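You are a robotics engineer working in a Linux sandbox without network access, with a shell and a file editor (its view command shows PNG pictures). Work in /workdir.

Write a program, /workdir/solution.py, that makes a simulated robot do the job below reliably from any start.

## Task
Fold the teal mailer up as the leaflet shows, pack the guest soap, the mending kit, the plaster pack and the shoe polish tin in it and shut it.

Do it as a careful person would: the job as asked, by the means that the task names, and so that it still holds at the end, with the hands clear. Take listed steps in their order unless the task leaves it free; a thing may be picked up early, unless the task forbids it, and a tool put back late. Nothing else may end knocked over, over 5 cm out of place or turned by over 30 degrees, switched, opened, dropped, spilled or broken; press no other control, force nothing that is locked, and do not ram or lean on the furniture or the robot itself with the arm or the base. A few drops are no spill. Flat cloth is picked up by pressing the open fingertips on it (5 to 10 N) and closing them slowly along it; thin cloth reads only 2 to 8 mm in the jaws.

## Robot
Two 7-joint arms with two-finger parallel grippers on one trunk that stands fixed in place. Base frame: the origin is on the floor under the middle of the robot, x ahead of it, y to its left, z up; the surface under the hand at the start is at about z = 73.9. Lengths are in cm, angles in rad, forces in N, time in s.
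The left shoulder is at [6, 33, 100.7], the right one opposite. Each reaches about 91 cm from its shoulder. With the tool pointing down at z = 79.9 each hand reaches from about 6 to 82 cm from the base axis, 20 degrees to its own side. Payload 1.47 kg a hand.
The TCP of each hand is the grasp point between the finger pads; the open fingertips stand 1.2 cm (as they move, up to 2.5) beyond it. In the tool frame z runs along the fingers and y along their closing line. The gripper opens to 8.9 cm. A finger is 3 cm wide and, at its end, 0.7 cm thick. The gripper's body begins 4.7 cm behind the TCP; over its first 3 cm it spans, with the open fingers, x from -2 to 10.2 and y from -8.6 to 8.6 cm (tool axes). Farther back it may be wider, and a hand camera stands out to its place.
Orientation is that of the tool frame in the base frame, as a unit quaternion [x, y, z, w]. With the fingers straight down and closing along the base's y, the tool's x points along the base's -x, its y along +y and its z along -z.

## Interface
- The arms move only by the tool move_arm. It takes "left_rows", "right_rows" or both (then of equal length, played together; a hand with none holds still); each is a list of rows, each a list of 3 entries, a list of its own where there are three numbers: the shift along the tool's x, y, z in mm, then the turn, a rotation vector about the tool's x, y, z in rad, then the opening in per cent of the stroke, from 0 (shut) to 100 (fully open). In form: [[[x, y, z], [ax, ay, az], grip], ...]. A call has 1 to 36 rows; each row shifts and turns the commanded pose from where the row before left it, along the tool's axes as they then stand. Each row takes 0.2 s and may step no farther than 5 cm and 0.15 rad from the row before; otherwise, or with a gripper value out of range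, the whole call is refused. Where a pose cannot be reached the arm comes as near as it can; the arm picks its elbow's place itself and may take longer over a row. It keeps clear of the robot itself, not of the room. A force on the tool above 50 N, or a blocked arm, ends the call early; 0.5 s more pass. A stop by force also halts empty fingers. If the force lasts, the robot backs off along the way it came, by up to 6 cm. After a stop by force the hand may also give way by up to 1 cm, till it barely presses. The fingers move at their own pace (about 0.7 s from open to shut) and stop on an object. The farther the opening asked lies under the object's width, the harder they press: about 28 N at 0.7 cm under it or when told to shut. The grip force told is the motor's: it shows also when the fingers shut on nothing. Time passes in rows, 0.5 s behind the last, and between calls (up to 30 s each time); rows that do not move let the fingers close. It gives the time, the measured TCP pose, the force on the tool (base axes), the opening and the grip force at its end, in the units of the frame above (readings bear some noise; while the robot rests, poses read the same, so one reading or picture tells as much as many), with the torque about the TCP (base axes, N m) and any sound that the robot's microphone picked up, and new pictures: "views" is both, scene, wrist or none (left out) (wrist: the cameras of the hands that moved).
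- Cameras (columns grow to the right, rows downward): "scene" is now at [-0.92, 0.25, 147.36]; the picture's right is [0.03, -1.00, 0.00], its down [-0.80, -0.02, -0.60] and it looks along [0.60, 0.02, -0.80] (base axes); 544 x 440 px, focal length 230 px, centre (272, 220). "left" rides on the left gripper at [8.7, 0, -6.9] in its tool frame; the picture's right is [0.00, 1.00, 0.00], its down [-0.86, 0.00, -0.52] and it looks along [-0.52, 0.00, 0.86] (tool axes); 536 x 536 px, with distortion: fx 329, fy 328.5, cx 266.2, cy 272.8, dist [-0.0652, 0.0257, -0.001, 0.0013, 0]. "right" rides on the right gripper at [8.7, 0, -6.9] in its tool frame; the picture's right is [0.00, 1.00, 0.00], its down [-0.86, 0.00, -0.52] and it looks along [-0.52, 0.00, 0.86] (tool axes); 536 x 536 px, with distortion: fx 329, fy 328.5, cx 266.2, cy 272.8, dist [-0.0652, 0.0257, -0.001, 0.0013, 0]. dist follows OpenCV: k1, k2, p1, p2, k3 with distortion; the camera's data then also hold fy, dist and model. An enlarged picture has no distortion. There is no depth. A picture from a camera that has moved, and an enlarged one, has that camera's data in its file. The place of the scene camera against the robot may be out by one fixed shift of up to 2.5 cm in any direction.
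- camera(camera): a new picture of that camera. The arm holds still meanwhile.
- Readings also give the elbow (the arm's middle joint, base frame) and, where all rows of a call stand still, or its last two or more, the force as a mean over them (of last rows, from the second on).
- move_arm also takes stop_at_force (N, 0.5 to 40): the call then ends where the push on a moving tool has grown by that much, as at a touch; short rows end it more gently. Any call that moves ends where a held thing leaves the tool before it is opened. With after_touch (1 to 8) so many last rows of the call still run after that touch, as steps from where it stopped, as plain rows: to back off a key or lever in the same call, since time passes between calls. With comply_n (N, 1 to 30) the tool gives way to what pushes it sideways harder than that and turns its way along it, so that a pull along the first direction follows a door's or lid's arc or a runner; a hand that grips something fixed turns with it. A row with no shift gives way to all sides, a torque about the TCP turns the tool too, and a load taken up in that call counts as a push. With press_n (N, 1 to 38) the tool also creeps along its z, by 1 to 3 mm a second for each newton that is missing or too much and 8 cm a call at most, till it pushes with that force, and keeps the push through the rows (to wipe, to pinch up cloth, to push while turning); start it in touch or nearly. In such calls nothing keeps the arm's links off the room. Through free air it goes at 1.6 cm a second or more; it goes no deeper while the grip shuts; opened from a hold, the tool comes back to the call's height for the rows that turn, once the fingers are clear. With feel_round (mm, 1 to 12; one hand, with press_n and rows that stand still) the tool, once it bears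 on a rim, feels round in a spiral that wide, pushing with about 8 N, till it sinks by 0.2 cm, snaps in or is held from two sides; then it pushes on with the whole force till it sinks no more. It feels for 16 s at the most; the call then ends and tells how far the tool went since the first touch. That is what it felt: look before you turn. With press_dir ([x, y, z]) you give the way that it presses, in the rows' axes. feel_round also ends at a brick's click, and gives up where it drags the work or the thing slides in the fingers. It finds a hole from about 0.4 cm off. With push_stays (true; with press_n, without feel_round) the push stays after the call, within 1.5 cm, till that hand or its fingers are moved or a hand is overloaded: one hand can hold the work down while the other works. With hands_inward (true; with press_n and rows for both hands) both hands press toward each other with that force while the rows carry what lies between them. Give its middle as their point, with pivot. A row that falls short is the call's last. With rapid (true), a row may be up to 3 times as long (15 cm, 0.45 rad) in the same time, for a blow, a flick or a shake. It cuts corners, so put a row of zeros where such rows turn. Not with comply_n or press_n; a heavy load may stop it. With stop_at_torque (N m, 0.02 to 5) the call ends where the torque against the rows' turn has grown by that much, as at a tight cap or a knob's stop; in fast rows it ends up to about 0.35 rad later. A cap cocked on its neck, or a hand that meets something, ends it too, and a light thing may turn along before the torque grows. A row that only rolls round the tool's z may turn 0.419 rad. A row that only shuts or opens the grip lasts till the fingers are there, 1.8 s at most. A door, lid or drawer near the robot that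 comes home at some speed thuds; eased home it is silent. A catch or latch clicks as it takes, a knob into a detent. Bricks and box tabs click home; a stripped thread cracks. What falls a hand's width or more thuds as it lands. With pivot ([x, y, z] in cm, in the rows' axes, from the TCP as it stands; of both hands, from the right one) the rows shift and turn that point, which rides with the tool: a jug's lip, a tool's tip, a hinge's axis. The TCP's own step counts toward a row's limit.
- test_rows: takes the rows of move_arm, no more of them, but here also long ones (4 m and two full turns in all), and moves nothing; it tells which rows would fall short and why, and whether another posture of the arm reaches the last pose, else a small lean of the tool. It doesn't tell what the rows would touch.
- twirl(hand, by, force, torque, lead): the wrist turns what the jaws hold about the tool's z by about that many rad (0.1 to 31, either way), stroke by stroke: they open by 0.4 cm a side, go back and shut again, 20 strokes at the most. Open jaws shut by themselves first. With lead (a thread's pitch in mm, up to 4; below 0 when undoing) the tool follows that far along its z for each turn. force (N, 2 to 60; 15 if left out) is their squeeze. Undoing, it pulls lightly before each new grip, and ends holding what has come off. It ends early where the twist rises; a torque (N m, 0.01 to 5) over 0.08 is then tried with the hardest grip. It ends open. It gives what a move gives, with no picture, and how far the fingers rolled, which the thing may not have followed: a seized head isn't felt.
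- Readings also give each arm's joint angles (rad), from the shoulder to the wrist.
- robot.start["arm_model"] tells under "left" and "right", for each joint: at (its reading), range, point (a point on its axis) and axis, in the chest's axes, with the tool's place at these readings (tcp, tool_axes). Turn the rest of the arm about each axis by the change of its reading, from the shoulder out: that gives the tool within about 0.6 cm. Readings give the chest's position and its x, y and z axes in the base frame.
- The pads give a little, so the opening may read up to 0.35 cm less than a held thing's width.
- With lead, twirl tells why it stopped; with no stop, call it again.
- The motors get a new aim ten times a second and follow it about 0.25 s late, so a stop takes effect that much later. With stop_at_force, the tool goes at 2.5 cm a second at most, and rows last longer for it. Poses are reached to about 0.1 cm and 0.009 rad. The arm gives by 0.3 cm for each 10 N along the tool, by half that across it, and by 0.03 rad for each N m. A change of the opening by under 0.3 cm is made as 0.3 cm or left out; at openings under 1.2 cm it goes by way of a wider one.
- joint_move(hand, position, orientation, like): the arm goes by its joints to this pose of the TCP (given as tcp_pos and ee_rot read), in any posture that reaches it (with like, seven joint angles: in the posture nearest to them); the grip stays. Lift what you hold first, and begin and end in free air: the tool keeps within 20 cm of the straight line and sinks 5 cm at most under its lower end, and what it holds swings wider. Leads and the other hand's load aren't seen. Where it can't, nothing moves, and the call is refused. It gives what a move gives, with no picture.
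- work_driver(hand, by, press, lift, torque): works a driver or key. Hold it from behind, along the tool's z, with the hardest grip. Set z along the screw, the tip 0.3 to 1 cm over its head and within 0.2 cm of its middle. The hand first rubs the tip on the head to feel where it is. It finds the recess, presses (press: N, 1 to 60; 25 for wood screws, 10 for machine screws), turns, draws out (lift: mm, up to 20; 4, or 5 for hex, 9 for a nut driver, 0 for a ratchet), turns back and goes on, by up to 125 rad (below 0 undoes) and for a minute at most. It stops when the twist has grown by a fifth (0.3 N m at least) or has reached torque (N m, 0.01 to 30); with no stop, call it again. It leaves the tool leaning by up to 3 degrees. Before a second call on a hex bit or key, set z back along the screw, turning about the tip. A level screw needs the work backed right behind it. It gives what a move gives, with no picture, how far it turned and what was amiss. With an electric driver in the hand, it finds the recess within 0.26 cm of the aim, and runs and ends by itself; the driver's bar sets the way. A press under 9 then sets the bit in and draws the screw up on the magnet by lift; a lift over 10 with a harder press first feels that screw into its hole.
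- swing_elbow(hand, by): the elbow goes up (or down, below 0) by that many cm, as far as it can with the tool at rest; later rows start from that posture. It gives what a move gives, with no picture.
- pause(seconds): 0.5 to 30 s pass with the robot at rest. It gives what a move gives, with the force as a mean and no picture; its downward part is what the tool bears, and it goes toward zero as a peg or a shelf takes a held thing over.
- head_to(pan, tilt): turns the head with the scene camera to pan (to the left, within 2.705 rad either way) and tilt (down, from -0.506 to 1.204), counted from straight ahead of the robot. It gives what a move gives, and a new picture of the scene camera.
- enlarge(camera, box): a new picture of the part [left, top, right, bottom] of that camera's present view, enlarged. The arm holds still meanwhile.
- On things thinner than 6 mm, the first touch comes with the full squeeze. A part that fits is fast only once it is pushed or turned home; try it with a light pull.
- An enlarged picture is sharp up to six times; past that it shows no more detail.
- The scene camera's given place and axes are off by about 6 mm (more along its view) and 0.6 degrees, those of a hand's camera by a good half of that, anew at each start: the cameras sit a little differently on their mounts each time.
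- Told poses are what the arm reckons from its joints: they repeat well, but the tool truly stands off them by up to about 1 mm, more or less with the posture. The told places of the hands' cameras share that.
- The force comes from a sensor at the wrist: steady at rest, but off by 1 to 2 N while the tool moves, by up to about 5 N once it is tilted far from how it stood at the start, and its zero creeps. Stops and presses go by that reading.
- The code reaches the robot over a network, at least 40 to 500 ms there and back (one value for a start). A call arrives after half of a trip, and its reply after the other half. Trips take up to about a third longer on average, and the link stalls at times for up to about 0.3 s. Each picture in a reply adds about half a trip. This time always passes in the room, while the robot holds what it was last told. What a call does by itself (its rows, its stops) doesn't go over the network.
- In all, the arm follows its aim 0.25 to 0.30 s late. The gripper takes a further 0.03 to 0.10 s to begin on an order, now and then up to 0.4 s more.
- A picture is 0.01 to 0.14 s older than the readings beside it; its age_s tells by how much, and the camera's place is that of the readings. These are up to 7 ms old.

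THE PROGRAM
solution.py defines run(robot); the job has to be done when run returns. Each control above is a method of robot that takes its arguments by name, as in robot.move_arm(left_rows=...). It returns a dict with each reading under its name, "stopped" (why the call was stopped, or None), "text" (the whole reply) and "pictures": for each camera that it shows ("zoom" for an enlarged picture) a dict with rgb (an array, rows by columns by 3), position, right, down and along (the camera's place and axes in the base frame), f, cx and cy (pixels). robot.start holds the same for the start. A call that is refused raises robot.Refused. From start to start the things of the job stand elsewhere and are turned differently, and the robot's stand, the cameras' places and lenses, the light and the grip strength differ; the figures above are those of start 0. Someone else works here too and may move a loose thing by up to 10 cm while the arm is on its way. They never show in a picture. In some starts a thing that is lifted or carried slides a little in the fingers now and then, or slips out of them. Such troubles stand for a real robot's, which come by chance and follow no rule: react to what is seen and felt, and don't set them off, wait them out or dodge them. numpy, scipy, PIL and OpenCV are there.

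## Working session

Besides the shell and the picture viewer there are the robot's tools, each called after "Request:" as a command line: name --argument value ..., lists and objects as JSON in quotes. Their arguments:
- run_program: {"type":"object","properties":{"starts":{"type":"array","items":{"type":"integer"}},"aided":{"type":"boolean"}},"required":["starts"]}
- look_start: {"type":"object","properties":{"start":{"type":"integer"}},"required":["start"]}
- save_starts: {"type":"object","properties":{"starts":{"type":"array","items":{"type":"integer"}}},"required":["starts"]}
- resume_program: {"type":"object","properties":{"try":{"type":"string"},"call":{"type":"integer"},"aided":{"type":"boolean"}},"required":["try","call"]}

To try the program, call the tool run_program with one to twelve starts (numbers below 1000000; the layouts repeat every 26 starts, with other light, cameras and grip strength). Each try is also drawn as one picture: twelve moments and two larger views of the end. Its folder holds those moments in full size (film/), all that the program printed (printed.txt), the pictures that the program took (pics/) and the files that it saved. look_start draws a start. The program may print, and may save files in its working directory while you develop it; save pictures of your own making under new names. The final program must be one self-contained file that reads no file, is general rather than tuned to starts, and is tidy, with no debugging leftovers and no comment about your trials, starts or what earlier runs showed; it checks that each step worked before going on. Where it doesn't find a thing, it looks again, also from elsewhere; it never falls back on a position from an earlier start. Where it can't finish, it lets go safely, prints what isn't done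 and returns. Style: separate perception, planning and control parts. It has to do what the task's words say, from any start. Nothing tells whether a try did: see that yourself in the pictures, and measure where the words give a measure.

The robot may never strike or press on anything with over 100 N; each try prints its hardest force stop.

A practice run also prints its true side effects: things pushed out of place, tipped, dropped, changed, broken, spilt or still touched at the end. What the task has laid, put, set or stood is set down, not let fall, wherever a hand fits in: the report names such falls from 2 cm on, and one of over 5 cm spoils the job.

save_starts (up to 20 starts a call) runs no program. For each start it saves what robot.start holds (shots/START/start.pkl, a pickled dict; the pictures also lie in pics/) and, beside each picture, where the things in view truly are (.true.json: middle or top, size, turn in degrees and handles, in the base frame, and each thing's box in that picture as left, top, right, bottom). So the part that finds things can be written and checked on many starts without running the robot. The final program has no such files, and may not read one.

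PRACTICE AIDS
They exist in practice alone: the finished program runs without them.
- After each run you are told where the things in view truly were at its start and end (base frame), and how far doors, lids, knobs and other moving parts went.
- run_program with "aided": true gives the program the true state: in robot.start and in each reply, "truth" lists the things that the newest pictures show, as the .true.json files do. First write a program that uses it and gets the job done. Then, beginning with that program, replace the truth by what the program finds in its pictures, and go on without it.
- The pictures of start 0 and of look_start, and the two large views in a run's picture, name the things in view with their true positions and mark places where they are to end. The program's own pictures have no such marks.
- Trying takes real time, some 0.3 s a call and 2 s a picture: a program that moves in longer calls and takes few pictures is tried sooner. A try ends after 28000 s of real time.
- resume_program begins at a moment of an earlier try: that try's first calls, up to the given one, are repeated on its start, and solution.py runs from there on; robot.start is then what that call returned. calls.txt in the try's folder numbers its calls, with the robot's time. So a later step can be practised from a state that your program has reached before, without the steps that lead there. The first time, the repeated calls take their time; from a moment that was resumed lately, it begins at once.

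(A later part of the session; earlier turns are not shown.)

```bash
cd /workdir && cat src/10_geometry.py src/35_folding.py
```

```text
"""Folds the teal mailer, packs four small goods in it and shuts it.

Lengths are in cm and angles in degrees unless a name says otherwise. The mailer's own frame has its
origin on the table under the middle of its floor, u toward the lid, v to the left and z up.
"""
import re
from dataclasses import dataclass, replace
from functools import partial
from itertools import product

import cv2
import numpy as np
from scipy import ndimage
from scipy.optimize import least_squares
from scipy.spatial.transform import Rotation

# ======================================================================================================
# Geometry: the mailer, the hands and frames on the table
# ======================================================================================================

LEFT, RIGHT = 1, -1
HAND = {LEFT: "left", RIGHT: "right"}
UP = np.array([0.0, 0.0, 1.0])
SHOULDER = {hand: np.array([6.0, 33.0 * hand, 100.7]) for hand in HAND}
CARD = 0.3


def vec(*values):
    return np.array(values, float)


def unit(v):
    return np.asarray(v, float) / np.linalg.norm(v)


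def turn(axis, degrees):
    return cv2.Rodrigues(np.asarray(axis, float) * np.radians(degrees))[0]


def bearing_of(v):
    return np.degrees(np.arctan2(v[1], v[0]))


def apart(a, b):
    """Distance on the level, between points or arrays of them."""
    return np.linalg.norm((np.asarray(a) - b)[..., :2], axis=-1)


def wrap(degrees, period=360.0):
    return (degrees + period / 2) % period - period / 2


@dataclass(frozen=True)
class Panel:
    """One stiff piece of the blank, as it lies flat: its crease and its outline in (u, v)."""
    parent: object
    crease: tuple
    axis: tuple
    outline: tuple


def _both_halves(half):
    return tuple(half) + tuple((u, -v) for u, v in reversed(half))


def _cut_pattern():
    panels = {
        "floor": Panel(None, (-5.4, 0), (0, -1), _both_halves([(-5.4, 9.58), (5.4, 9.58)])),
        "front": Panel("floor", (-5.4, 0), (0, 1), _both_halves(
            [(-10.45, 0.3), (-10.8, 0.85), (-11.45, 1.05), (-11.45, 9.24), (-5.4, 9.24)])),
        "back": Panel("floor", (5.4, 0), (0, -1), _both_halves([(5.4, 9.24), (11.52, 9.24)])),
        "lid": Panel("back", (11.52, 0), (0, -1), _both_halves([(11.52, 8.4), (21.96, 8.4)])),
        "tuck": Panel("lid", (21.96, 0), (0, -1), _both_halves(
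            [(21.96, 7.9), (25.2, 7.9), (26.2, 7.6), (27.0, 6.8), (27.35, 5.7)])),
    }
    ear = [(5.7, 9.24), (5.7, 13.6), (6.1, 14.05), (9.8, 14.05), (11.1, 11.65), (11.3, 9.24)]
    wing = [(11.75, 8.4), (11.9, 9.4), (12.5, 10.6), (13.6, 11.8), (16.1, 13.55), (19.5, 13.55), (21.25, 8.4)]
    for side in (LEFT, RIGHT):
        for name, parent, crease, outline in (
                ("front ear", "front", 9.24, [(-u, v) for u, v in reversed(ear)]),
                ("back ear", "back", 9.24, ear),
                ("wing", "lid", 8.4, wing),
                ("outer", "floor", 9.58, [(-5.55, 9.58), (-5.55, 15.68), (5.55, 15.68), (5.55, 9.58)]),
                ("top", ("outer", side), 15.68, [(-5.15, 15.68), (-5.15, 16.35), (5.15, 16.35), (5.15, 15.68)]),
                ("inner", ("top", side), 16.35, [(-5.15, 16.35), (-4.8, 22.05), (4.8, 22.05), (5.15, 16.35)])):
            points = tuple((u, side * v) for u, v in outline[::side])
            panels[name, side] = Panel(parent, (0, side * crease), (side, 0), points)
    return panels


PANELS = _cut_pattern()


def panel_frames(folds):
    """Rotation and shift that take each panel from the flat blank to where these crease angles put it."""
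    frames = {None: (np.eye(3), np.zeros(3))}
    for name, panel in PANELS.items():
        rot, shift = frames[panel.parent]
        bend = turn((*panel.axis, 0), folds.get(name, 0.0))
        crease = vec(*panel.crease, CARD / 2)
        frames[name] = rot @ bend, shift + rot @ (crease - bend @ crease)
    del frames[None]
    return frames


@dataclass(frozen=True)
class Pose:
    """A hand: the point midway between its fingertips, its tool axes and its opening."""
    tip: np.ndarray
    rot: np.ndarray
    width: float = 0.0

    @property
    def tcp(self):
        return self.tip - self.rot[:, 2] * finger_reach(self.width)

    def shifted(self, by):
        return replace(self, tip=self.tip + by)

    def backed(self, by):
        return self.shifted(-self.rot[:, 2] * by)

    def opened(self, width):
        return replace(self, width=width)

    def turned(self, about, axis, degrees):
        rot = turn(axis, degrees)
        return replace(self, tip=about + rot @ (self.tip - about), rot=rot @ self.rot)


def finger_reach(width):
    """How far the fingertips stand beyond the TCP; they swing on 5.5 cm links."""
    return np.sqrt(5.5 ** 2 - (width / 2 - 0.89) ** 2) - 3.0


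def attitude(lean_x, lean_y, heading):
    """Tool axes with the wrist leaning so far toward x and y, and the camera on the side of the heading."""
    return turn((-lean_y, lean_x, 0), 1.0) @ turn(UP, heading) @ np.diag([1.0, -1.0, -1.0])


def lean_and_heading(pose, hand):
    """The reverse of attitude, with the heading inside the span that this hand's wrist can roll through."""
    back = -pose.rot[:, 2]
    lean = back[:2] / max(np.hypot(*back[:2]), 1e-9) * np.degrees(np.arccos(np.clip(back[2], -1, 1)))
    camera = turn((-lean[1], lean[0], 0), -1.0) @ pose.rot[:, 0]
    middle = bearing_of(pose.tip - SHOULDER[hand]) - 15.0 * hand
    return vec(*lean, middle + wrap(bearing_of(camera) - middle))


def stretch(pose, hand):
    """How far from the shoulder the wrist joint is; it lies behind the tool and beside its axis."""
    axis = pose.rot[:, 2]
    inward = SHOULDER[hand] - (pose.tcp - 24.7 * axis)
    return np.linalg.norm(inward - 7.6 * unit(inward - axis * (inward @ axis)))


def hand_hulls(pose):
    """The corners of boxes that enclose a hand: its camera first, then its body, links and fingers."""
    half = pose.width / 2
    boxes = [((3.7, 10.8), (-1.6, 1.6), (-13.0, -6.2)), ((-5.0, 3.8), (-5.0, 5.0), (-32.0, -4.7))]
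    for side in (1, -1):
        boxes.append(((-1.8, 1.8), (0, side * min(half + 5.4, 8.8)), (-5.0, -2.2)))
        boxes.append(((-1.7, 1.7), (side * half, side * (half + 1.4)), (-3.0, finger_reach(pose.width) + 0.1)))
    return [np.array(list(product(*box))) @ pose.rot.T + pose.tcp for box in boxes]


SHUT_TIP = np.array([(a * x, b * y, z) for x, y, z in ((1.5, 0.65, 0.0), (0.6, 1.3, -0.85))
                     for a in (1, -1) for b in (1, -1)])


@dataclass(frozen=True)
class Site:
    """A frame on the table. With side = RIGHT it is mirrored, so that v counts outward on that side."""
    origin: np.ndarray
    yaw: float
    side: int = LEFT

    def on(self, side):
        return replace(self, side=side)

    def direction(self, u, v, z):
        return turn(UP, self.yaw) @ vec(u, self.side * v, z)

    def point(self, u, v, z):
        return self.origin + self.direction(u, v, z)

    def local(self, point):
        return (np.asarray(point) - self.origin) @ turn(UP, self.yaw) * (1, self.side, 1)

    def rot(self, aim):
        lean_u, lean_v, heading = aim
        return turn(UP, self.yaw) @ attitude(lean_u, self.side * lean_v, self.side * heading)

    def pose(self, at, aim, width=0.0):
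        return Pose(self.point(*at), self.rot(aim), width)

    def against(self, panel, spot, folds, aim, gap=0.0, inside=False):
        """Shut fingertips that touch a panel's outside (or inside) at a spot of the flat blank."""
        rot, shift = panel_frames(folds)[panel]
        yaw = turn(UP, self.yaw)
        point = self.origin + yaw @ (rot @ vec(spot[0], self.side * spot[1], CARD * inside) + shift)
        normal = yaw @ rot[:, 2] * (1 if inside else -1)
        tool = self.rot(aim)
        return Pose(point + normal * (gap - np.min(SHUT_TIP @ tool.T @ normal)), tool)

    def pinching(self, panel, spot, folds, bearing, camera):
        """Jaws shut on a panel, with their tips at a spot of the flat blank.

        The wrist lies in the panel's plane, at a bearing from u toward v as the blank lies flat; the camera is
        a quarter turn further on (1) or back (-1).
        """
        rot, shift = panel_frames(folds)[panel]
        yaw = turn(UP, self.yaw)
        point = self.origin + yaw @ (rot @ vec(spot[0], self.side * spot[1], CARD / 2) + shift)
        wrist, lens = (yaw @ rot @ turn(UP, self.side * angle)[:, 0] for angle in (bearing, bearing + 90 * camera))
        return Pose(point, np.column_stack([lens, np.cross(lens, wrist), -wrist]))


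@dataclass(frozen=True)
class Good:
    """A thing to pack: its size and its colour, as ranges of pink, yellow and light against the wood."""
    name: str
    length: float
    breadth: float
    height: float
    colour: tuple

    @property
    def round(self):
        return self.length == self.breadth

    def outline(self, margin=0.0):
        u, v = self.length / 2 + margin, self.breadth / 2 + margin
        if self.round:
            return [(u * np.cos(angle), v * np.sin(angle)) for angle in np.radians(range(0, 360, 15))]
        return [(u, v), (-u, v), (-u, -v), (u, -v)]


GOODS = (Good("guest soap", 5.6, 3.8, 1.8, ((0.23, 0.9), (-0.6, -0.1), (-1.0, 0.6))),
         Good("mending kit", 6.2, 4.0, 1.7, ((-2.0, -0.25), (0.25, 2.0), (-1.0, 0.6))),
         Good("plaster pack", 6.4, 3.6, 1.7, ((0.0, 0.23), (-0.6, -0.1), (-0.6, 0.9))),
         Good("shoe polish tin", 4.8, 4.8, 1.7, ((-0.4, 0.4), (-0.6, 0.3), (-4.0, -0.65))))


# ---- Folding: the poses are given for a hand on its own side of the mailer ----

def front_grip(mailer, hand):
    return mailer.site.on(hand).pinching("front", (-8.4, 6), mailer.folds, 176, -1)


def wing_grip(mailer, hand):
    return mailer.site.on(hand).pinching(("wing", hand), (17.6, 10.4), mailer.folds, 88, -1)


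def lid_grip(mailer, hand):
    return mailer.site.on(hand).pinching("lid", (20.4, 5.6), mailer.folds, 64, -1)


def tuck_grip(mailer, hand):
    return mailer.site.on(hand).pinching("tuck", (24.7, 3.0), mailer.folds, 68, 1)


def ears_grip(site, hand, height):
    """Both ears of a side at once: drawing them down pulls the front and back walls upright."""
    return site.on(hand).pose((0.4, 9.24, height), (-11, 0, -180))


def over_side_wall(site, hand, v, height, width=0.0):
    return site.on(hand).pose((-0.8, v, height), (-4, 0, -180), width)


def floor_hold(site, hand):
    return site.on(hand).against("floor", (3.1, 1.5), {}, (0, 30, 0), gap=0.2, inside=True)


def front_push(site, hand, angle):
    aim = np.interp(angle, (60, 130), (-42, -36)), -3, 0
    return site.on(hand).against("front", (-10.5, 2.6), {"front": angle}, aim)


def held_up(bench, hand, angle):
    """The blank as it goes from leaning on its tuck to lying on the bench, while its back wall folds."""
    along_, down = np.clip((angle / 95, (angle - 15) / 80), 0, 1)
    folds = {"front": np.interp(angle, (0, 60), (68, 78)), "floor": np.interp(angle, (0, 70), (-38, 0)),
             "back": angle, "lid": min(0, 100 - angle), ("wing", hand): np.interp(angle, (0, 40, 110), (22, 0, -8))}
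    return Mailer(Site(bench.point(-6 * (1 - along_), 0, 20.2 * (1 - down)), bench.yaw), folds)


# For each flap that a fingertip sweeps in: the spot, the hand's heading, and its leans at three angles.
SWEEPS = {"back ear": ((7.6, 13.2), -82, ((-15, -8, 50), (55, -15, 50), (165, -22, 40))),
          "front ear": ((-8.0, 13.2), -82, ((-25, -8, 42), (90, 0, 42), (165, 12, 36))),
          "wing": ((16.6, 12.7), 90, ((-15, 0, 58), (60, -10, 60), (175, -28, 56)))}


def sweep_push(mailer, hand, flap, angle, gap=0.0):
    spot, heading, leans = SWEEPS[flap]
    angles, lean_u, lean_v = np.transpose(leans)
    folds = {**mailer.folds, (flap, hand): angle}
    if flap == "back ear":
        folds["back"] += np.interp(angle, (0, 40, 90, 165), (0, 12, 6, -2))
    aim = np.interp(angle, angles, lean_u), np.interp(angle, angles, lean_v), heading
    return mailer.site.on(hand).against((flap, hand), spot, folds, aim, gap)


def side_folds(hand, outer, roll):
    return {("outer", hand): outer, ("top", hand): roll / 2, ("inner", hand): roll / 2}


def side_push(mailer, hand, outer, roll=6.0):
    aim = -4, np.interp(outer + roll, (30, 96, 115), (38, 25, 18)), np.interp(outer, (25, 60), (-168, -180))
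    folds = {**mailer.folds, **side_folds(hand, outer, roll)}
    return mailer.site.on(hand).against(("inner", hand), (-0.8, 20.4), folds, aim)


def under_side(site, hand):
    return site.on(hand).pose((-0.8, 21.4, 0.9), (-4, 38, -168))


def side_roll(mailer, hand, roll, lean, width, lever):
    """One finger rolls the inner wall over, `lever` cm from its crease, while the jaws come astride the wall."""
    site = mailer.site.on(hand)
    rot, shift = mailer.refolded(side_folds(hand, 90, roll)).frames()["inner", hand]
    tool = site.rot((-4, lean, -180))
    outward = tool[:, 1] * np.sign(tool[:, 1] @ site.direction(0, 1, 0))
    spot = rot @ vec(-0.8, hand * (16.35 + lever), 0) + shift
    return Pose(spot + outward * (width / 2 + 0.65 * (roll < 90 - lean)), tool, width)


def back_stop(mailer, hand):
    return mailer.site.on(hand).against("back", (8.2, 4.5), mailer.folds, (22, 58, 0), gap=-0.1)


def _on_lid(lid, tuck, panel, u):
    """A point on the outside of the lid or tuck and the normal there, in the mailer's frame."""
    rot, shift = panel_frames({"back": 90, "lid": lid, "tuck": tuck})[panel]
    return rot @ vec(u, 0, 0) + shift, -rot[:, 2]


def _astride(site, hand, front, rear):
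    span = rear - front
    aim = -np.degrees(np.arctan2(span[2], span[0])), 0, 90
    return site.on(hand).pose((front + rear) / 2 + (0, -3.0, 0), aim, np.linalg.norm(span))


def lid_push(site, hand, lid, tuck, lever=3.9):
    """One finger bends the tuck in, `lever` cm from its crease, and the other comes to bear on the lid."""
    spot, normal = _on_lid(lid, tuck, "tuck", 21.96 + lever)
    if lid >= 40:
        return _astride(site, hand, spot, _on_lid(lid, tuck, "lid", 16.5)[0])
    lean = turn((0, 1, 0), np.interp(lid + tuck, (40, 110), (-20, -2)))
    finger = np.array([(0, 0, 0), (-0.65, 0, 0), (-1.3, 0, 0.85)]) @ lean.T
    pad = spot - finger[np.argmin(finger @ normal)]
    return _astride(site, hand, pad, pad + lean[:, 0] * np.interp(lid, (0, 30), (7.5, 5.8)))


def lid_press(site, hand, lid, u, height):
    """The rear finger presses the lid down while the front one passes outside the front wall."""
    return _astride(site, hand, vec(u, 0, height), _on_lid(lid, 90, "lid", 16.5)[0])
```

```bash
cd /workdir && cat src/50_job.py src/60_run.py
```

```text
ROUGH_LEVEL = 74.0


class Job:
    """The steps of the job. Each begins and ends with the hands at rest, and raises Setback if it did not work."""

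    def __init__(self, robot):
        self.arms = Arms(robot)
        self.eyes = Eyes(robot, self.arms)
        self.mailer = self.edge = self.bench = self.room = None
        self.places = {}
        self.packed = {}

    # ---- Looking ----

    def survey(self):
        """Finds the blank, feels the table's height, aligns the cameras and finds the edge and the goods."""
        arms, eyes = self.arms, self.eyes
        eyes.errors = {camera: np.zeros(6) for camera in CAMERA_PLAY}
        for hand in HAND:
            arms.go_by_joints(hand, rest_pose(hand))
        self.rest()
        blank = self._search_blank()
        middle, views, level = blank.site.point(6, 0, 0), [], None
        for hand in (nearer_hand(middle), -nearer_hand(middle)):
            level = level or self._feel_level(hand, blank)
            for roll in (-90 * hand, 90 * hand):
                arms.go(hand, overlook(middle, hand, roll))
                views.append(eyes.wrist(hand))
            arms.go(hand, rest_pose(hand))
        self.rest()
        views.append(eyes.close_up(middle, 25))
        again, _ = fit_mailer(views[-1], blank)
        if apart(again.site.origin, blank.site.origin) > 0.8:
            raise Setback("the blank has been moved")
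        eyes.errors, self.mailer = calibrate(views, Mailer(Site(vec(*again.site.origin[:2], level), again.site.yaw), {}))
        views = [view.corrected(eyes.errors[view.camera]) for view in views]
        middle = self.mailer.site.point(6, 0, 0)
        eyes.wood = {camera: wood_tone([view for view in views if view.camera == camera], middle) for camera in CAMERA_PLAY}
        self.edge = front_edge(views[:-1], eyes.wood, middle)
        if self.edge is None:
            raise Setback("the table's edge is not to be seen")
        self.bench = work_bench(self.edge)
        self._search_goods(GOODS)
        self.room = map_room(views + [eyes.scene()], eyes.wood, self.mailer, self.places.values())

    def _search_blank(self):
        for pan in (None, 0, -35, 35):
            if pan is not None:
                self.eyes.turn_head(pan, 50)
            view = self.eyes.scene()
            blank, match = fit_mailer(view, spot_mailer(view, {}, ROUGH_LEVEL))
            if match > 0.7:
                return blank
        raise Setback("the blank is not to be seen")

    def _feel_level(self, hand, blank):
        above = overlook(blank.site.point(4, 0, 0), hand, -90 * hand)
        above = replace(above, tip=blank.site.point(4, 0, 3.5))
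        self.arms.go(hand, above.shifted(UP * 6), above)
        if not self.arms.go(hand, above.shifted(-UP * 8), pace=0.3, stop_at_force=4):
            raise Setback("the table was not felt")
        level = self.arms.measured(hand).tip[2] - CARD
        self.arms.go(hand, above)
        return level

    def _search_goods(self, goods):
        """Looks from the head, and then from the hands, till it has seen all these goods on the table."""
        missing = list(goods)
        for view, around in self._views_of_table():
            for good in list(missing):
                place = find_good(view, self.eyes.wood, good, around, 42)
                if place and self.edge.local(place.origin)[0] > 0 and all(
                        apart(place.origin, other.origin) > 3 for other in self._others(good).values()):
                    self.places[good] = place
                    missing.remove(good)
            if not missing:
                return
        raise Setback(f"the {missing[0].name} is not to be seen")

    def _views_of_table(self):
        across = self.edge.local(self.mailer.site.origin)[1]
        for side in HAND:
            around = self.edge.point(22, across + 28 * side, 0)
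            yield self.eyes.close_up(around, 28), around
        for inward, sideways, side in product((14, 34), (25, 50), HAND):
            around = self.edge.point(inward, across + sideways * side, 0)
            hand = nearer_hand(around)
            self.arms.together({hand: [overlook(around, hand, 0)], -hand: [rest_pose(-hand, self.bench)]})
            yield self.eyes.wrist(hand), around

    def _others(self, good):
        return {other: place for other, place in self.places.items() if other != good}

    def look(self, *creases):
        """Measures where the mailer is and how far these creases are folded."""
        view = self.eyes.close_up(self.mailer.site.point(5, 0, 4), 23)
        seen, match = fit_mailer(view, self.mailer, creases)
        if match < 0.7:
            spotted = spot_mailer(self.eyes.scene(), self.mailer.folds, self.edge.origin[2])
            seen, match = fit_mailer(self.eyes.close_up(spotted.site.point(5, 0, 4), 23), spotted, creases)
        if match < 0.6:
            raise Setback("the mailer does not look as it should")
        self.mailer = seen

    # ---- Moves that many steps share ----

    def rest(self):
        self.arms.together({hand: [rest_pose(hand, self.bench)] for hand in HAND})
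        for hand in filter(self.arms.cramped, HAND):
            self.arms.go_by_joints(hand, rest_pose(hand, self.bench))

    def _note(self, folds):
        self.mailer = self.mailer.refolded(folds)

    def _pinch(self, hand, grip, opening, run_up=7.0):
        self.arms.go(hand, grip.opened(opening).backed(run_up), grip.opened(opening), grip.opened(opening), grip, grip)
        if not 0.1 < self.arms.measured(hand).width < 1.6:
            raise Setback("the jaws missed the card")

    def _unpinch(self, hand, grip, opening=3.0, run_up=7.0):
        self.arms.go(hand, grip, grip.opened(opening), grip.opened(opening).backed(run_up))

    # ---- Making room ----

    def lay_ready(self):
        """Sets the goods aside that are in the way and slides the blank to the table's edge."""
        goal = brink(self.edge, self.bench)
        for _ in range(7):
            self._clear(ground_needed(self.mailer.site, self.edge, self.bench))
            if lies_at(self.mailer.site, goal):
                return
            self._slide_blank(*next_slide(self.mailer.site, goal, self.edge))
            self.rest()
            self.look()
        raise Setback("the blank does not come to the edge")

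    def _slide_blank(self, notches, course):
        if len(course) < 2:
            raise Setback("the blank is out of the hands' reach")
        first, last = ({hand: in_notch(place, notches[hand], hand, 0.9) for hand in HAND} for place in (course[0], course[-1]))
        self.arms.together({hand: [first[hand].shifted(UP * height) for height in (10, 2)] for hand in HAND})
        self.arms.together({hand: [first[hand]] * 2 + [in_notch(place, notches[hand], hand) for place in course]
                            + [last[hand]] for hand in HAND}, pace=1.5)
        self.arms.together({hand: [last[hand].shifted(UP * 8)] for hand in HAND})

    def _clear(self, outlines):
        blocking = [good for good, place in self.places.items() if in_the_way(place, outlines)]
        for good in sorted(blocking, key=lambda good: -apart(self.places[good].origin, self.bench.origin)):
            self._set_aside(good, outlines)
        if blocking:
            self.look()

    def _set_aside(self, good, outlines):
        others = self._others(good)
        grip = self._reach_for(good, lambda place: moving_grip(good, place, others))
        start = self.places[good]
        end = spare_place(self.room, self.edge, outlines, others.values(), grip.hand, start.origin)
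        if end is None:
            raise Setback(f"there is no room for the {good.name}")
        way = np.linspace(start.origin, end, 30)
        lift = UP * (2.6 if any(apart(way, other.origin).min() < 9 for other in others.values()) else 1.0)
        held = self._grasp(good, grip)
        down = held.shifted(end - start.origin)
        self.arms.go(grip.hand, held.shifted(lift), down.shifted(lift), down.shifted(lift), pace=2.0, carrying=True)
        self.arms.go(grip.hand, down.shifted(-UP * 0.1), pace=SLOW, stop_at_force=6)
        self.places[good] = replace(start, origin=end)
        self._release(grip.hand, grip.pose.width)
        self.rest()

    def _reach_for(self, good, choose):
        """Brings the open jaws over the good, following it if it has been moved meanwhile."""
        looked_from = None
        for _ in range(5):
            grip = choose(self.places[good])
            if grip is None:
                raise Setback(f"no hand can take the {good.name}")
            hover = grip.pose.backed(6)
            if looked_from and apart(hover.tip, looked_from.tip) < 2.5 and np.trace(hover.rot @ looked_from.rot.T) > 2.6:
                return grip
            self.arms.together({grip.hand: [hover.shifted(UP * 10), hover], -grip.hand: [rest_pose(-grip.hand, self.bench)]})
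            seen = find_good(self.eyes.wrist(grip.hand), self.eyes.wood, good, self.places[good].origin, 14)
            if seen:
                self.places[good], looked_from = seen, hover
            else:
                self.rest()
                self._search_goods([good])
                looked_from = None
        raise Setback(f"the {good.name} is not seen from the hand")

    def _grasp(self, good, grip):
        self.arms.go(grip.hand, grip.pose.backed(2.5))
        if self.arms.go(grip.hand, grip.pose, pace=SLOW, stop_at_force=8):
            raise Setback(f"the fingers met something beside the {good.name}")
        held = grip.pose.opened(grip.span - 0.45)
        self.arms.go(grip.hand, held, held, held)
        if not self.arms.grips(grip.hand, grip.span):
            raise Setback(f"the jaws missed the {good.name}")
        return held

    def _release(self, hand, opening):
        free = self.arms.pose[hand].opened(opening)
        self.arms.go(hand, free, free, free.backed(2), pace=STEADY)
        self.arms.go(hand, free.backed(9))

    # ---- Folding ----

    def fold_front_wall(self):
        arms, site = self.arms, self.mailer.site
        pusher = LEFT if site.yaw < -15 else RIGHT
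        hold, under = floor_hold(site, -pusher), front_push(site, pusher, -12)
        arms.together({-pusher: [hold.shifted(UP * 6)] * 3 + [hold],
                       pusher: [site.on(pusher).pose((-14, 8, 12), (0, -5, 0)), under.shifted(site.direction(-3.5, 0, 6)),
                                under.shifted(site.direction(-3, 0, 0))]})
        arms.press(-pusher, 30)
        arms.go(pusher, under, *(front_push(site, pusher, angle) for angle in range(0, 151, 10)), pace=STEADY)
        arms.go(pusher, front_push(site, pusher, 158), front_push(site, pusher, 166), pace=SLOW)
        arms.go(pusher, *(front_push(site, pusher, angle) for angle in range(145, 69, -15)), pace=2)
        self._note({"front": 80})
        arms.ease_off(-pusher)
        arms.together({pusher: [site.on(pusher).pose((-11, 6, 12), (-5, -5, 0))],
                       -pusher: [site.on(-pusher).pose((2, 8, 12), (0, 20, 0))]})
        self.rest()
        self.look()

    def fold_back_wall(self):
        """One hand tilts the blank up by its front wall; the other takes a wing and swings the lid over."""
        arms, bench, start = self.arms, self.bench, self.mailer.site
        holder = RIGHT if bench.yaw > 10 else LEFT
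        hand, raised = -holder, held_up(bench, -holder, 0)
        halfway = Mailer(Site((start.origin + raised.site.origin) / 2, start.yaw + wrap(bench.yaw - start.yaw) / 2),
                         {"front": 75, "floor": -18})
        self._pinch(holder, front_grip(self.mailer, holder), 4)
        arms.together({holder: [front_grip(halfway, holder), front_grip(raised, holder)],
                       hand: [raised.site.on(hand).pose((10, 26, -3), (10, 40, 0)), wing_grip(raised, hand).opened(5).backed(8)]})
        self._pinch(hand, wing_grip(raised, hand), 5, 8)
        states = [held_up(bench, hand, angle) for angle in (*range(10, 161, 10), 140)]
        states += [Mailer(bench, {"front": 78, "back": back, "lid": lid}) for back, lid in ((115, -20), (90, -8), (72, -14))]
        arms.together({holder: [front_grip(state, holder) for state in states],
                       hand: [wing_grip(state, hand) for state in states]}, pace=2)
        self.mailer = states[-1]
        self._unpinch(hand, wing_grip(self.mailer, hand), 5)
        self._unpinch(holder, front_grip(self.mailer, holder))
        self.rest()
        self.look("back", "lid")

    def fold_ears(self, hand):
        self._pinch(-hand, front_grip(self.mailer, -hand), 4)
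        self._note({"front": 84})
        self.arms.go(-hand, front_grip(self.mailer, -hand))
        for ear in ("back ear", "front ear"):
            self._sweep_in(hand, ear)
        self._note({"front": 80})
        self._unpinch(-hand, front_grip(self.mailer, -hand))
        self.rest()
        self.look("back", "lid")

    def _sweep_in(self, hand, flap):
        """Folds an ear or wing right over, from where it springs back to square."""
        arms, mailer, site = self.arms, self.mailer, self.mailer.site.on(hand)
        first = sweep_push(mailer, hand, flap, -10, 1.3).shifted(UP * 0.8)
        arms.go(hand, first.shifted(site.direction(0, 9, 7)), first.shifted(site.direction(0, 4, 1)), first)
        arms.go(hand, *(sweep_push(mailer, hand, flap, angle) for angle in (*range(-10, 171, 15), 177)), pace=STEADY)
        arms.go(hand, *(sweep_push(mailer, hand, flap, angle) for angle in (150, 120, 90, 70)), pace=2)
        self._note({(flap, hand): 88})
        arms.go(hand, arms.pose[hand].shifted(site.direction(0, 6, 4)))

    def _get_under_side(self, hand):
        """The other hand, which holds the mailer, rolls it a little, so that a fingertip fits under the side flap."""
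        arms, site = self.arms, self.mailer.site.on(hand)
        hold, under = arms.pose[-hand], under_side(site, hand)
        arms.together({hand: [under.shifted(site.direction(0, 4, 6)), under.shifted(site.direction(0, 3, 0))],
                       -hand: [hold.turned(site.point(0, -9.6, 0), site.direction(hand, 0, 0), 7)]})
        self._note(side_folds(hand, 16, 0))
        arms.go(hand, under, side_push(self.mailer, hand, 12, 0), pace=STEADY)
        arms.together({hand: [side_push(self.mailer, hand, 25)], -hand: [hold]}, pace=SLOW)

    def _raise_side(self, hand):
        self.arms.go(hand, *(side_push(self.mailer, hand, angle) for angle in range(30, 91, 10)), pace=STEADY)

    def _lock_side(self, hand):
        """Rolls the inner wall over the ears, squeezes it against them and presses its tabs home."""
        arms, mailer, site = self.arms, self.mailer, self.mailer.site
        arms.heard = ""
        rolls = ((45, 12, 1.5, 4), (65, 10, 4, 3.6), (85, 10, 6, 3.2), (100, 10, 6, 2.8), (115, 8, 4.5, 2.5),
                 (130, 5, 3.1, 2.4), (145, 2, 2.5, 2.6))
        arms.go(hand, side_push(mailer, hand, 90, 25), *(side_roll(mailer, hand, *roll) for roll in rolls), pace=SLOW)
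        self._note(side_folds(hand, 90, 180))
        for pace, stages in ((0.4, ((2.4, 3.2), (2.9, 1.4))), (0.12, ((2.0, 1.5), (1.0, 1.65), (0.9, 1.65), (2.2, 1.65)))):
            arms.go(hand, *(over_side_wall(site, hand, 9.75 - width / 2, height, width) for width, height in stages), pace=pace)
        arms.go(hand, over_side_wall(site, hand, 9.0, 1.7, 2.5), over_side_wall(site, hand, 9.0, 8, 2.5),
                over_side_wall(site, hand, 9.3, 8), over_side_wall(site, hand, 9.3, 7.2))
        arms.go(hand, over_side_wall(site, hand, 9.3, 5.2), pace=0.3)
        arms.go(hand, over_side_wall(site, hand, 9.3, 9), pace=STEADY)
        if "click" not in arms.heard:
            raise Setback("the side wall did not click home")

    def crease_side(self, hand):
        """Bends a side flap up once, so that it stays off the table."""
        self._pinch(-hand, front_grip(self.mailer, -hand), 4)
        self.arms.go(-hand, front_grip(self.mailer.refolded({"front": 86}), -hand))
        self._get_under_side(hand)
        self._raise_side(hand)
        self.arms.go(hand, *(side_push(self.mailer, hand, angle) for angle in (70, 50, 30)), pace=2)
        self._note(side_folds(hand, 44, 0))
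        self.arms.go(hand, *(self.arms.pose[hand].shifted(self.mailer.site.on(hand).direction(0, 4, up)) for up in (0, 8)))
        self._unpinch(-hand, front_grip(self.mailer, -hand))
        self.rest()
        self.look("back", "lid", ("outer", hand))

    def lock_first_side(self, hand):
        """The other hand holds the front and back walls upright by its own two ears meanwhile."""
        arms, site = self.arms, self.mailer.site
        self._pinch(hand, lid_grip(self.mailer, hand), 7, 10)
        arms.go(hand, *(lid_grip(self.mailer.refolded({"back": back}), hand) for back in (80, 90)), pace=STEADY)
        self._note({"back": 90})
        self._pinch(-hand, ears_grip(site, -hand, 2.4), 4, 9)
        self._note({"back": 84})
        self._unpinch(hand, lid_grip(self.mailer, hand), 4, 9)
        arms.go(-hand, ears_grip(site, -hand, 0.8), pace=0.25)
        self._note({"front": 90, "back": 90})
        first = side_push(self.mailer, hand, 25)
        arms.go(hand, site.on(hand).pose((0, 27, 20), (0, 30, -150)),
                *(first.shifted(site.on(hand).direction(0, *by)) for by in ((5, 6), (4, 0), (0, 0))))
        self._raise_side(hand)
        self._lock_side(hand)
        self._unpinch(-hand, ears_grip(site, -hand, 1.6))
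        self._leave_walls()

    def lock_second_side(self, hand):
        hold = over_side_wall(self.mailer.site, -hand, 9.27, 3.0)
        self._pinch(-hand, hold, 3, 9)
        self._get_under_side(hand)
        self._raise_side(hand)
        self._lock_side(hand)
        self._unpinch(-hand, hold)
        self._leave_walls()

    def _leave_walls(self):
        self.arms.together({hand: [self.mailer.site.on(hand).pose((-5, 20, 17), (-4, 0, -165))] for hand in HAND})
        self.rest()
        self.look("lid")

    def fold_tuck_and_wings(self, hand):
        arms = self.arms
        self._pinch(-hand, front_grip(self.mailer, -hand), 4)
        arms.go(hand, self.mailer.site.on(hand).pose((2, 26, 22), (0, 40, 60)))
        self._pinch(hand, tuck_grip(self.mailer, hand), 8, 9)
        self._note({"lid": -12})
        arms.go(hand, *(tuck_grip(self.mailer.refolded({"tuck": angle}), hand) for angle in range(0, 113, 14)), pace=SLOW)
        arms.go(hand, *(tuck_grip(self.mailer.refolded({"tuck": angle}), hand) for angle in (95, 75, 56)), pace=STEADY)
        self._note({"tuck": 56})
        self._unpinch(-hand, front_grip(self.mailer, -hand))
        arms.go(-hand, self.mailer.site.on(-hand).pose((-7, 22, 12), (0, 10, 0)))
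        self._sweep_in(-hand, "wing")
        self._pinch(-hand, tuck_grip(self.mailer, -hand), 2.5, 9)
        self._unpinch(hand, tuck_grip(self.mailer, hand), 2, 9)
        self._sweep_in(hand, "wing")
        self._unpinch(-hand, tuck_grip(self.mailer, -hand), 2, 9)
        arms.together({side: [self.mailer.site.on(side).pose((2, 26, 22), (0, 40, 60))] for side in HAND})
        self.rest()
        self.look("lid", "tuck")

    # ---- Packing and shutting ----

    def pack(self, good):
        arms, others = self.arms, self._others(good)
        slot = free_slot(self.places[good], self.packed.values())
        if packing_grip(good, self.places[good], others, slot) is None:
            self._set_aside(good, [[self.mailer.site.point(u, v, 0) for u, v in _both_halves([(-12, 17), (16, 17)])]])
        grip = self._reach_for(good, lambda place: packing_grip(good, place, others, slot))
        hand, held = grip.hand, self._grasp(good, grip)
        down = slot_pose(self.mailer.site, good, slot, hand).opened(held.width)
        over = down.backed(9)
        beside = over.shifted(self.mailer.site.direction(-4, 20 * hand - self.mailer.site.local(over.tip)[1], 0))
        arms.go(hand, held.shifted(UP * 4), beside, over.shifted(self.mailer.site.direction(-3, 0, 0)), over, down.backed(2.5),
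                pace=2.5, carrying=True)
        arms.go(hand, down.shifted(UP * 1.9), down.shifted(-UP * 0.2), pace=SLOW, stop_at_force=5)
        self._release(hand, grip.span + 0.7)
        self.packed[good] = slot
        del self.places[good]
        self.eyes.wrist(hand)
        arms.go(hand, beside.shifted(UP * 4))
        self.rest()

    def shut(self, hand):
        arms, site = self.arms, self.mailer.site
        stop = back_stop(self.mailer, -hand)
        away = site.on(-hand).direction
        first = lid_push(site, hand, -14, 50, 3.6)
        arms.together({-hand: [stop.shifted(away(2, 14, 7)), stop.shifted(away(1.5, 0, 0)), stop],
                       hand: [first.shifted(away(0, -14, 6)), first.shifted(UP * 3), first]})
        stages = ((-12, 62, 3.7), (-7, 75, 3.8), (0, 85), (15, 94), (28, 103), (42, 114), (52, 117), (62, 116), (71, 106, 2.7))
        arms.go(hand, *(lid_push(site, hand, *stage) for stage in stages), pace=SLOW)
        arms.go(hand, *(lid_press(site, hand, *stage) for stage in ((75, -6.2, 6.9), (90, -6.0, 5.2), (97, -6.0, 4.6))), pace=0.25)
        self._note({"lid": 90, "tuck": 90})
        arms.go(hand, arms.pose[hand].shifted(UP * 6), pace=SLOW)
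        arms.together({-hand: [stop.shifted(away(2, 2, 0)), stop.shifted(away(2, 12, 8))], hand: [arms.pose[hand].shifted(UP * 6)]})
        self.rest()
        self.look("lid")


def steps_of(job):
    return [("finding the mailer and the goods", job.survey),
            ("laying the blank ready", job.lay_ready),
            ("folding the front wall", job.fold_front_wall),
            ("folding the back wall", job.fold_back_wall),
            ("folding the right ears", partial(job.fold_ears, RIGHT)),
            ("folding the left ears", partial(job.fold_ears, LEFT)),
            ("raising the left wall", partial(job.crease_side, LEFT)),
            ("locking the left wall", partial(job.lock_first_side, LEFT)),
            ("locking the right wall", partial(job.lock_second_side, RIGHT)),
            ("folding the tuck and the wings", partial(job.fold_tuck_and_wings, LEFT)),
            *((f"packing the {good.name}", partial(job.pack, good)) for good in GOODS),
            ("shutting the lid", partial(job.shut, RIGHT))]
```

```bash
cd /workdir && cat src/20_perception.py src/25_table.py
```

```text
# ======================================================================================================
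# Perception: what the pictures show
# ======================================================================================================


@dataclass(frozen=True)
class View:
    """A picture without distortion, its camera (axes: right, down, along) and where the hands stood."""
    camera: str
    rgb: np.ndarray
    position: np.ndarray
    axes: np.ndarray
    focal: np.ndarray
    centre: np.ndarray
    hands: dict

    @staticmethod
    def of(camera, picture, hands):
        focal, centre = vec(picture["f"], picture.get("fy", picture["f"])), vec(picture["cx"], picture["cy"]) - 0.5
        rgb = np.ascontiguousarray(picture["rgb"], np.uint8)
        if picture.get("dist") is not None:
            matrix = np.array([[focal[0], 0, centre[0]], [0, focal[1], centre[1]], [0, 0, 1]])
            rgb = cv2.undistort(rgb, matrix, vec(*picture["dist"]))
        axes = np.array([picture[name] for name in ("right", "down", "along")], float)
        return View(camera, rgb, vec(*picture["position"]), axes, focal, centre, hands)

    def corrected(self, error):
        """With the camera shifted and turned (cm and degrees, in its own axes) to where it truly sits."""
        return replace(self, position=self.position + error[:3] @ self.axes, axes=turn(error[3:], -1.0) @ self.axes)

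    def project(self, points):
        seen = (np.asarray(points) - self.position) @ self.axes.T
        return seen[..., :2] / np.maximum(seen[..., 2:], 0.5) * self.focal + self.centre

    def scale(self, point):
        """Pixels to the cm at this point."""
        return self.focal[0] / max((point - self.position) @ self.axes[2], 5.0)

    def hidden(self):
        """The pixels that the hands cover."""
        hulls = [hull for hand, pose in self.hands.items() for hull in hand_hulls(pose)[HAND[hand] == self.camera:]
                 if np.mean((hull - self.position) @ self.axes[2]) > 0 or HAND[hand] == self.camera]
        return fill(self.rgb.shape, [cv2.convexHull(self.project(hull).astype(np.float32)) for hull in hulls])

    def sample(self, image, points):
        pixels = self.project(points)
        return ndimage.map_coordinates(image, [pixels[..., 1], pixels[..., 0]], order=1, mode="nearest")


@dataclass(frozen=True)
class Plan:
    """A square grid on a level plane; rows run along x and columns along y."""
    middle: np.ndarray
    half: float
    cell: float

    def points(self):
        ticks = np.arange(-self.half, self.half + 1e-6, self.cell)
        return self.middle + np.stack(np.broadcast_arrays(ticks[:, None], ticks[None, :], 0.0), axis=-1)

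    def picture(self, view):
        pixels = view.project(self.points()).astype(np.float32)
        smooth = cv2.GaussianBlur(view.rgb, (0, 0), max(0.5, 0.4 * self.cell * view.scale(self.middle)))
        return cv2.remap(smooth, pixels, None, cv2.INTER_LINEAR)

    def share(self, view, mask):
        return cv2.remap(mask.astype(np.float32), view.project(self.points()).astype(np.float32), None, cv2.INTER_LINEAR)

    def cover(self, polygons):
        size = int(round(2 * self.half / self.cell)) + 1
        return fill((size, size), [(np.asarray(p) - self.middle + self.half)[:, 1::-1] / self.cell for p in polygons])


def fill(shape, polygons):
    mask = np.zeros(shape[:2], np.uint8)
    for polygon in polygons:
        cv2.fillPoly(mask, [np.round(polygon * 16).astype(np.int32)], 1, shift=4)
    return mask > 0


def depth_in(mask):
    return cv2.distanceTransform(mask.astype(np.uint8), cv2.DIST_L2, cv2.DIST_MASK_PRECISE)


def rim_distance(mask):
    """Pixels from the mask's rim, below zero inside it."""
    return cv2.GaussianBlur(np.where(mask, 0.5 - depth_in(mask), np.minimum(depth_in(~mask), 999) - 0.5), (0, 0), 0.8)


def without_gaps(mask, radius):
    return depth_in(depth_in(~mask) <= radius) > radius


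def teal_in(rgb):
    red, green, blue = np.moveaxis(cv2.GaussianBlur(rgb.astype(np.float32), (0, 0), 0.7), -1, 0)
    return (np.minimum(green, blue) - red) / (np.minimum(green, blue) + red + 24) > 0.13


@dataclass(frozen=True)
class Mailer:
    """Where the mailer lies and how far each crease is folded."""
    site: Site
    folds: dict

    def moved(self, x, y, yaw):
        return replace(self, site=Site(self.site.origin + vec(x, y, 0), self.site.yaw + yaw))

    def refolded(self, changes):
        return replace(self, folds={**self.folds, **changes})

    def frames(self):
        yaw = turn(UP, self.site.yaw)
        return {name: (yaw @ rot, self.site.origin + yaw @ shift)
                for name, (rot, shift) in panel_frames(self.folds).items()}

    def faces(self, eye=UP * 1000):
        """The outline of each panel on the side that is turned to the eye."""
        return [np.insert(PANELS[name].outline, 2, CARD * ((eye - shift) @ rot[:, 2] > 0), axis=1) @ rot.T + shift
                for name, (rot, shift) in self.frames().items()]

    def silhouette(self, view):
        return fill(view.rgb.shape, [view.project(face) for face in self.faces(view.position)])


def along(outline, step=0.4):
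    """Points that follow a closed outline, and its outward normal at each."""
    corners = np.array(outline, float)
    sense = np.sign(cv2.contourArea(corners.astype(np.float32), oriented=True))
    points, normals = [], []
    for start, end in zip(corners, np.roll(corners, -1, axis=0)):
        count = int(np.linalg.norm(end - start) / step) + 1
        points += [start + (end - start) * (index + 0.5) / count for index in range(count)]
        normals += [unit((end - start)[::-1] * (1, -1)) * sense] * count
    return np.array(points), np.array(normals)


RIMS = {name: along(panel.outline) for name, panel in PANELS.items()}


class Outline:
    """Compares the rim of the teal in one view with that of a supposed mailer."""

    def __init__(self, view, mailer):
        self.scale = view.scale(mailer.site.origin)
        self.teal = without_gaps(teal_in(view.rgb), 0.3 * self.scale)
        self.distance = rim_distance(self.teal) / self.scale
        self.open = depth_in(np.pad(~view.hidden()[1:-1, 1:-1], 1))
        self.rim = {}

    def trace(self, view, mailer):
        """Picks the points of the panels that lie on the silhouette's rim."""
        depth = depth_in(without_gaps(mailer.silhouette(view), 0.4 * self.scale))
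        for name, (rot, shift) in mailer.frames().items():
            points = np.insert(RIMS[name][0], 2, CARD * ((view.position - shift) @ rot[:, 2] > 0), axis=1)
            placed = points @ rot.T + shift
            self.rim[name] = points[(view.sample(self.open, placed) > 5) & (view.sample(depth, placed) < 1.9)]

    def gaps(self, view, mailer):
        points = [self.rim[name] @ rot.T + shift for name, (rot, shift) in mailer.frames().items()]
        return view.sample(self.distance, np.vstack(points))

    def match(self, view, mailer):
        """The share of the supposed rim that the picture bears out."""
        self.trace(view, mailer)
        gaps = np.abs(self.gaps(view, mailer))
        return np.sum(gaps < 0.15 + 1.5 / self.scale) / max(len(gaps), 1)


def spot_mailer(view, folds, level):
    """A first idea of where the mailer is, from trying its shape at every place and turn."""
    plan = Plan(vec(55, 0, level), 80, 1.0)
    teal = teal_in(plan.picture(view)).astype(np.float32)
    best = (-np.inf, None)
    for yaw in range(-180, 180, 6):
        faces = Mailer(Site(plan.middle, yaw), folds).faces(view.position)
        rays = [face - view.position for face in faces]
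        shadow = replace(plan, half=45).cover([view.position + ray * (level - view.position[2]) / ray[:, 2:]
                                               for ray in rays])
        pattern = (2.0 * shadow - (depth_in(~shadow) < 4)).astype(np.float32)
        score = cv2.filter2D(teal, -1, pattern, borderType=cv2.BORDER_CONSTANT) - 0.4 * shadow.sum()
        if score.max() > best[0]:
            best = score.max(), Site(plan.points()[np.unravel_index(score.argmax(), score.shape)], yaw)
    return Mailer(best[1], folds)


def tempered(gaps, slack):
    """Gaps for a least-squares fit, in which those well over the slack count for little."""
    return np.sign(gaps) * slack * np.sqrt(np.log1p((gaps / slack) ** 2))


def settle(misfits, start):
    return start + least_squares(lambda x: misfits(start + x), np.zeros(len(start)), ftol=1e-4, max_nfev=30).x


def fit_mailer(view, guess, creases=()):
    """Fits place, turn and the named creases to the picture; also gives how well it then matches."""
    outline = Outline(view, guess)

    def build(values):
        angles = {name: guess.folds.get(name, 0) + change * 8 for name, change in zip(creases, values[3:])}
        return guess.moved(values[0], values[1], values[2] * 4).refolded(angles)

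    values = np.zeros(3 + len(creases))
    for slack in (1.5, 0.5, 0.2, 0.1):
        outline.trace(view, build(values))
        values = settle(lambda x: np.r_[tempered(outline.gaps(view, build(x)), slack), 0.05 * x[3:]], values)
    return build(values), outline.match(view, build(values))


CAMERA_PLAY = {"scene": (1.5, 0.6), "left": (0.3, 0.35), "right": (0.3, 0.35)}


def calibrate(views, guess):
    """How each camera sits on its mount, such that all views agree on one flat blank; also that blank."""
    outlines = [Outline(view, guess) for view in views]
    play = np.repeat(list(CAMERA_PLAY.values()), 3, axis=1)

    def build(values):
        errors = dict(zip(CAMERA_PLAY, values[3:21].reshape(3, 6) * play))
        return errors, guess.moved(*values[:3]), [view.corrected(errors[view.camera]) for view in views]

    def misfits(values, slack):
        _, blank, corrected = build(values)
        gaps = [outline.gaps(view, blank) - 0.1 * blur for outline, view, blur in zip(outlines, corrected, values[21:])]
        return np.r_[tempered(np.concatenate(gaps), slack), 0.2 * values[3:]]

    values = np.zeros(21 + len(views))
    for slack in (2.0, 0.6, 0.2, 0.1):
        _, blank, corrected = build(values)
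        for outline, view in zip(outlines, corrected):
            outline.trace(view, blank)
        values = settle(lambda x: misfits(x, slack), values)
    return build(values)[:2]


def tones_in(rgb):
    """How pink, yellow and light each pixel is. Red that is burnt out hides some of the pink."""
    red, green, blue = np.moveaxis(np.log(cv2.GaussianBlur(rgb.astype(np.float32), (0, 0), 0.7) + 12), -1, 0)
    burnt = (rgb[..., 0] > 247) * np.clip(2 * (blue - green), 0, 0.1)
    return np.dstack([red + blue - 2 * green + burnt, green - blue, green])


def wood_tone(views, around):
    """The tone that one camera gives to the table round a point."""
    ring = [around + turn(UP, angle)[:, 0] * 30 for angle in range(0, 360, 20)]
    tones = np.vstack([tones_in(view.rgb)[fill(view.rgb.shape, [view.project(ring)]) & ~teal_in(view.rgb)
                                          & ~view.hidden()] for view in views])
    return np.median(tones[tones[:, 1] >= np.percentile(tones[:, 1], 35)], axis=0)


WOOD = ((-0.16, 0.12), (-0.1, 0.22), (-0.8, 0.45))


def coloured(view, wood, colour):
    low, high = np.transpose(colour)
    tones = tones_in(view.rgb) - wood[view.camera]
    return np.all((tones > low) & (tones < high), axis=-1) & ~teal_in(view.rgb) & ~view.hidden()


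class Edges:
    """How sharply the colour changes across lines in a view."""

    def __init__(self, view, blur):
        image = cv2.GaussianBlur(np.log(view.rgb.astype(np.float32) + 25), (0, 0), blur)
        across, down = (cv2.Sobel(image, -1, *way, scale=blur / 3.2) for way in ((1, 0), (0, 1)))
        self.view = view
        self.tensor = [np.sum(part, axis=-1) for part in (across * across, across * down, down * down)]

    def strength(self, points, tangents):
        line = self.view.project(points + 0.1 * tangents) - self.view.project(points)
        x, y = np.moveaxis(line / (np.linalg.norm(line, axis=-1, keepdims=True) + 1e-9), -1, 0)
        xx, xy, yy = (self.view.sample(part, points) for part in self.tensor)
        return np.sqrt(np.maximum(xx * y * y - 2 * xy * x * y + yy * x * x, 0))


def find_good(view, wood, good, around, radius, alone=True):
    """The frame under a good that lies within the radius of a point, on open ground if alone; else None."""
    own = coloured(view, wood, good.colour).astype(np.float32)
    ground = (coloured(view, wood, WOOD) | teal_in(view.rgb)) if alone else np.ones_like(own)
    plan = Plan(around + UP * good.height * 0.7, radius + 6, 0.4)
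    reach = np.linalg.norm(Plan(np.zeros(3), 6, plan.cell).points(), axis=-1)
    core, ring = ((part / part.sum()).astype(np.float32) for part in (reach < 2.3, (reach > 4.2) & (reach < 6)))
    score = (cv2.filter2D(plan.share(view, own), -1, core - 2 * ring) * (apart(plan.points(), around) < radius)
             * cv2.filter2D(plan.share(view, ground), -1, ring) ** 2)
    if score.max() < 0.25:
        return None
    site = fit_good(view, good, plan.points()[np.unravel_index(score.argmax(), score.shape)] - plan.middle + around)
    inside, outside = (view.sample(own, [site.point(*point, good.height) for point in along(good.outline(margin))[0]])
                       for margin in (-0.6, 1.4))
    return site if inside.mean() > 0.5 and outside.mean() < 0.3 else None


def fit_good(view, good, near):
    """The place and turn at which the edges of the good lie best on edges in the picture."""
    rim, normals = (np.insert(part, 2, 0, axis=1) for part in along(good.outline(), 0.3))
    site = Site(near, 0.0)
    for step, turns in ((0.2, np.arange(-90, 90, 6.0)), (0.05, np.arange(-6, 6.1, 1.0))):
        edges = Edges(view, max(0.8, 0.7 * step * view.scale(near)))
        places = Plan(site.origin, 6 * step, step).points().reshape(-1, 1, 3)
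        tried = []
        for yaw in site.yaw + (turns[:1] if good.round else turns):
            points, outward = rim @ turn(UP, -yaw), normals @ turn(UP, -yaw)
            side_seen = 0.5 * np.clip(4 * outward @ unit(view.position - near), 0, 1)
            top, foot = (np.sqrt(edges.strength(places + points + UP * height, np.cross(UP, outward)))
                         for height in (good.height, 0.0))
            score = top @ (1 - side_seen) + foot @ side_seen
            tried.append((score.max(), Site(places[score.argmax(), 0], yaw)))
        site = max(tried, key=lambda entry: entry[0])[1]
    return site


def bare_table(views, wood, plan):
    return np.any([plan.share(view, coloured(view, wood, WOOD)) > 0.5 for view in views], axis=0)


def front_edge(views, wood, around):
    """A frame on the table's front edge with u across the table, from views that look down on the top."""
    plan = Plan(around, 60, 0.25)
    bare = bare_table(views, wood, plan)
    beyond = ~bare & ~np.any([plan.share(view, teal_in(view.rgb)) > 0.5 for view in views], axis=0)
    masks = depth_in(bare) > 3, depth_in(beyond) > 3
    inward, sideways = np.meshgrid(np.arange(-48, 4, plan.cell), np.arange(-34, 35, 1.0), indexing="ij")
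    best = (0.0, None)
    for yaw in range(-70, 71):
        cells = (turn(UP, yaw)[:2, :2] @ [inward.ravel(), sideways.ravel()] + plan.half) / plan.cell
        on, off = (ndimage.map_coordinates(mask, cells, order=0).reshape(inward.shape).mean(axis=1) for mask in masks)
        score = ndimage.gaussian_filter1d(on - off, 6, order=1) * (np.roll(off, 8) > 0.1) * (np.roll(on, -8) > 0.1)
        if score.max() > best[0]:
            best = score.max(), Site(Site(around, yaw).point(inward[score.argmax(), 0], 0, 0), yaw)
    return best[1]


@dataclass(frozen=True)
class Room:
    """For each cell of a plan, how far it is from the table's rim and from what stands on the table."""
    plan: Plan
    clearance: np.ndarray


def map_room(views, wood, blank, places):
    """The room on the table where the blank lies; the blank and the goods at these places count as room."""
    plan = Plan(blank.site.point(4, 0, 0), 80, 0.5)
    movable = [apart(plan.points(), place.origin) < 6 for place in places] + [plan.cover(blank.faces())]
    top = without_gaps(bare_table(views, wood, plan) | np.any(movable, axis=0), 2)
    pieces = ndimage.label(depth_in(top) > 8)[0]
    return Room(plan, depth_in(top) * plan.cell * (pieces == pieces[len(top) // 2, len(top) // 2]))
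```

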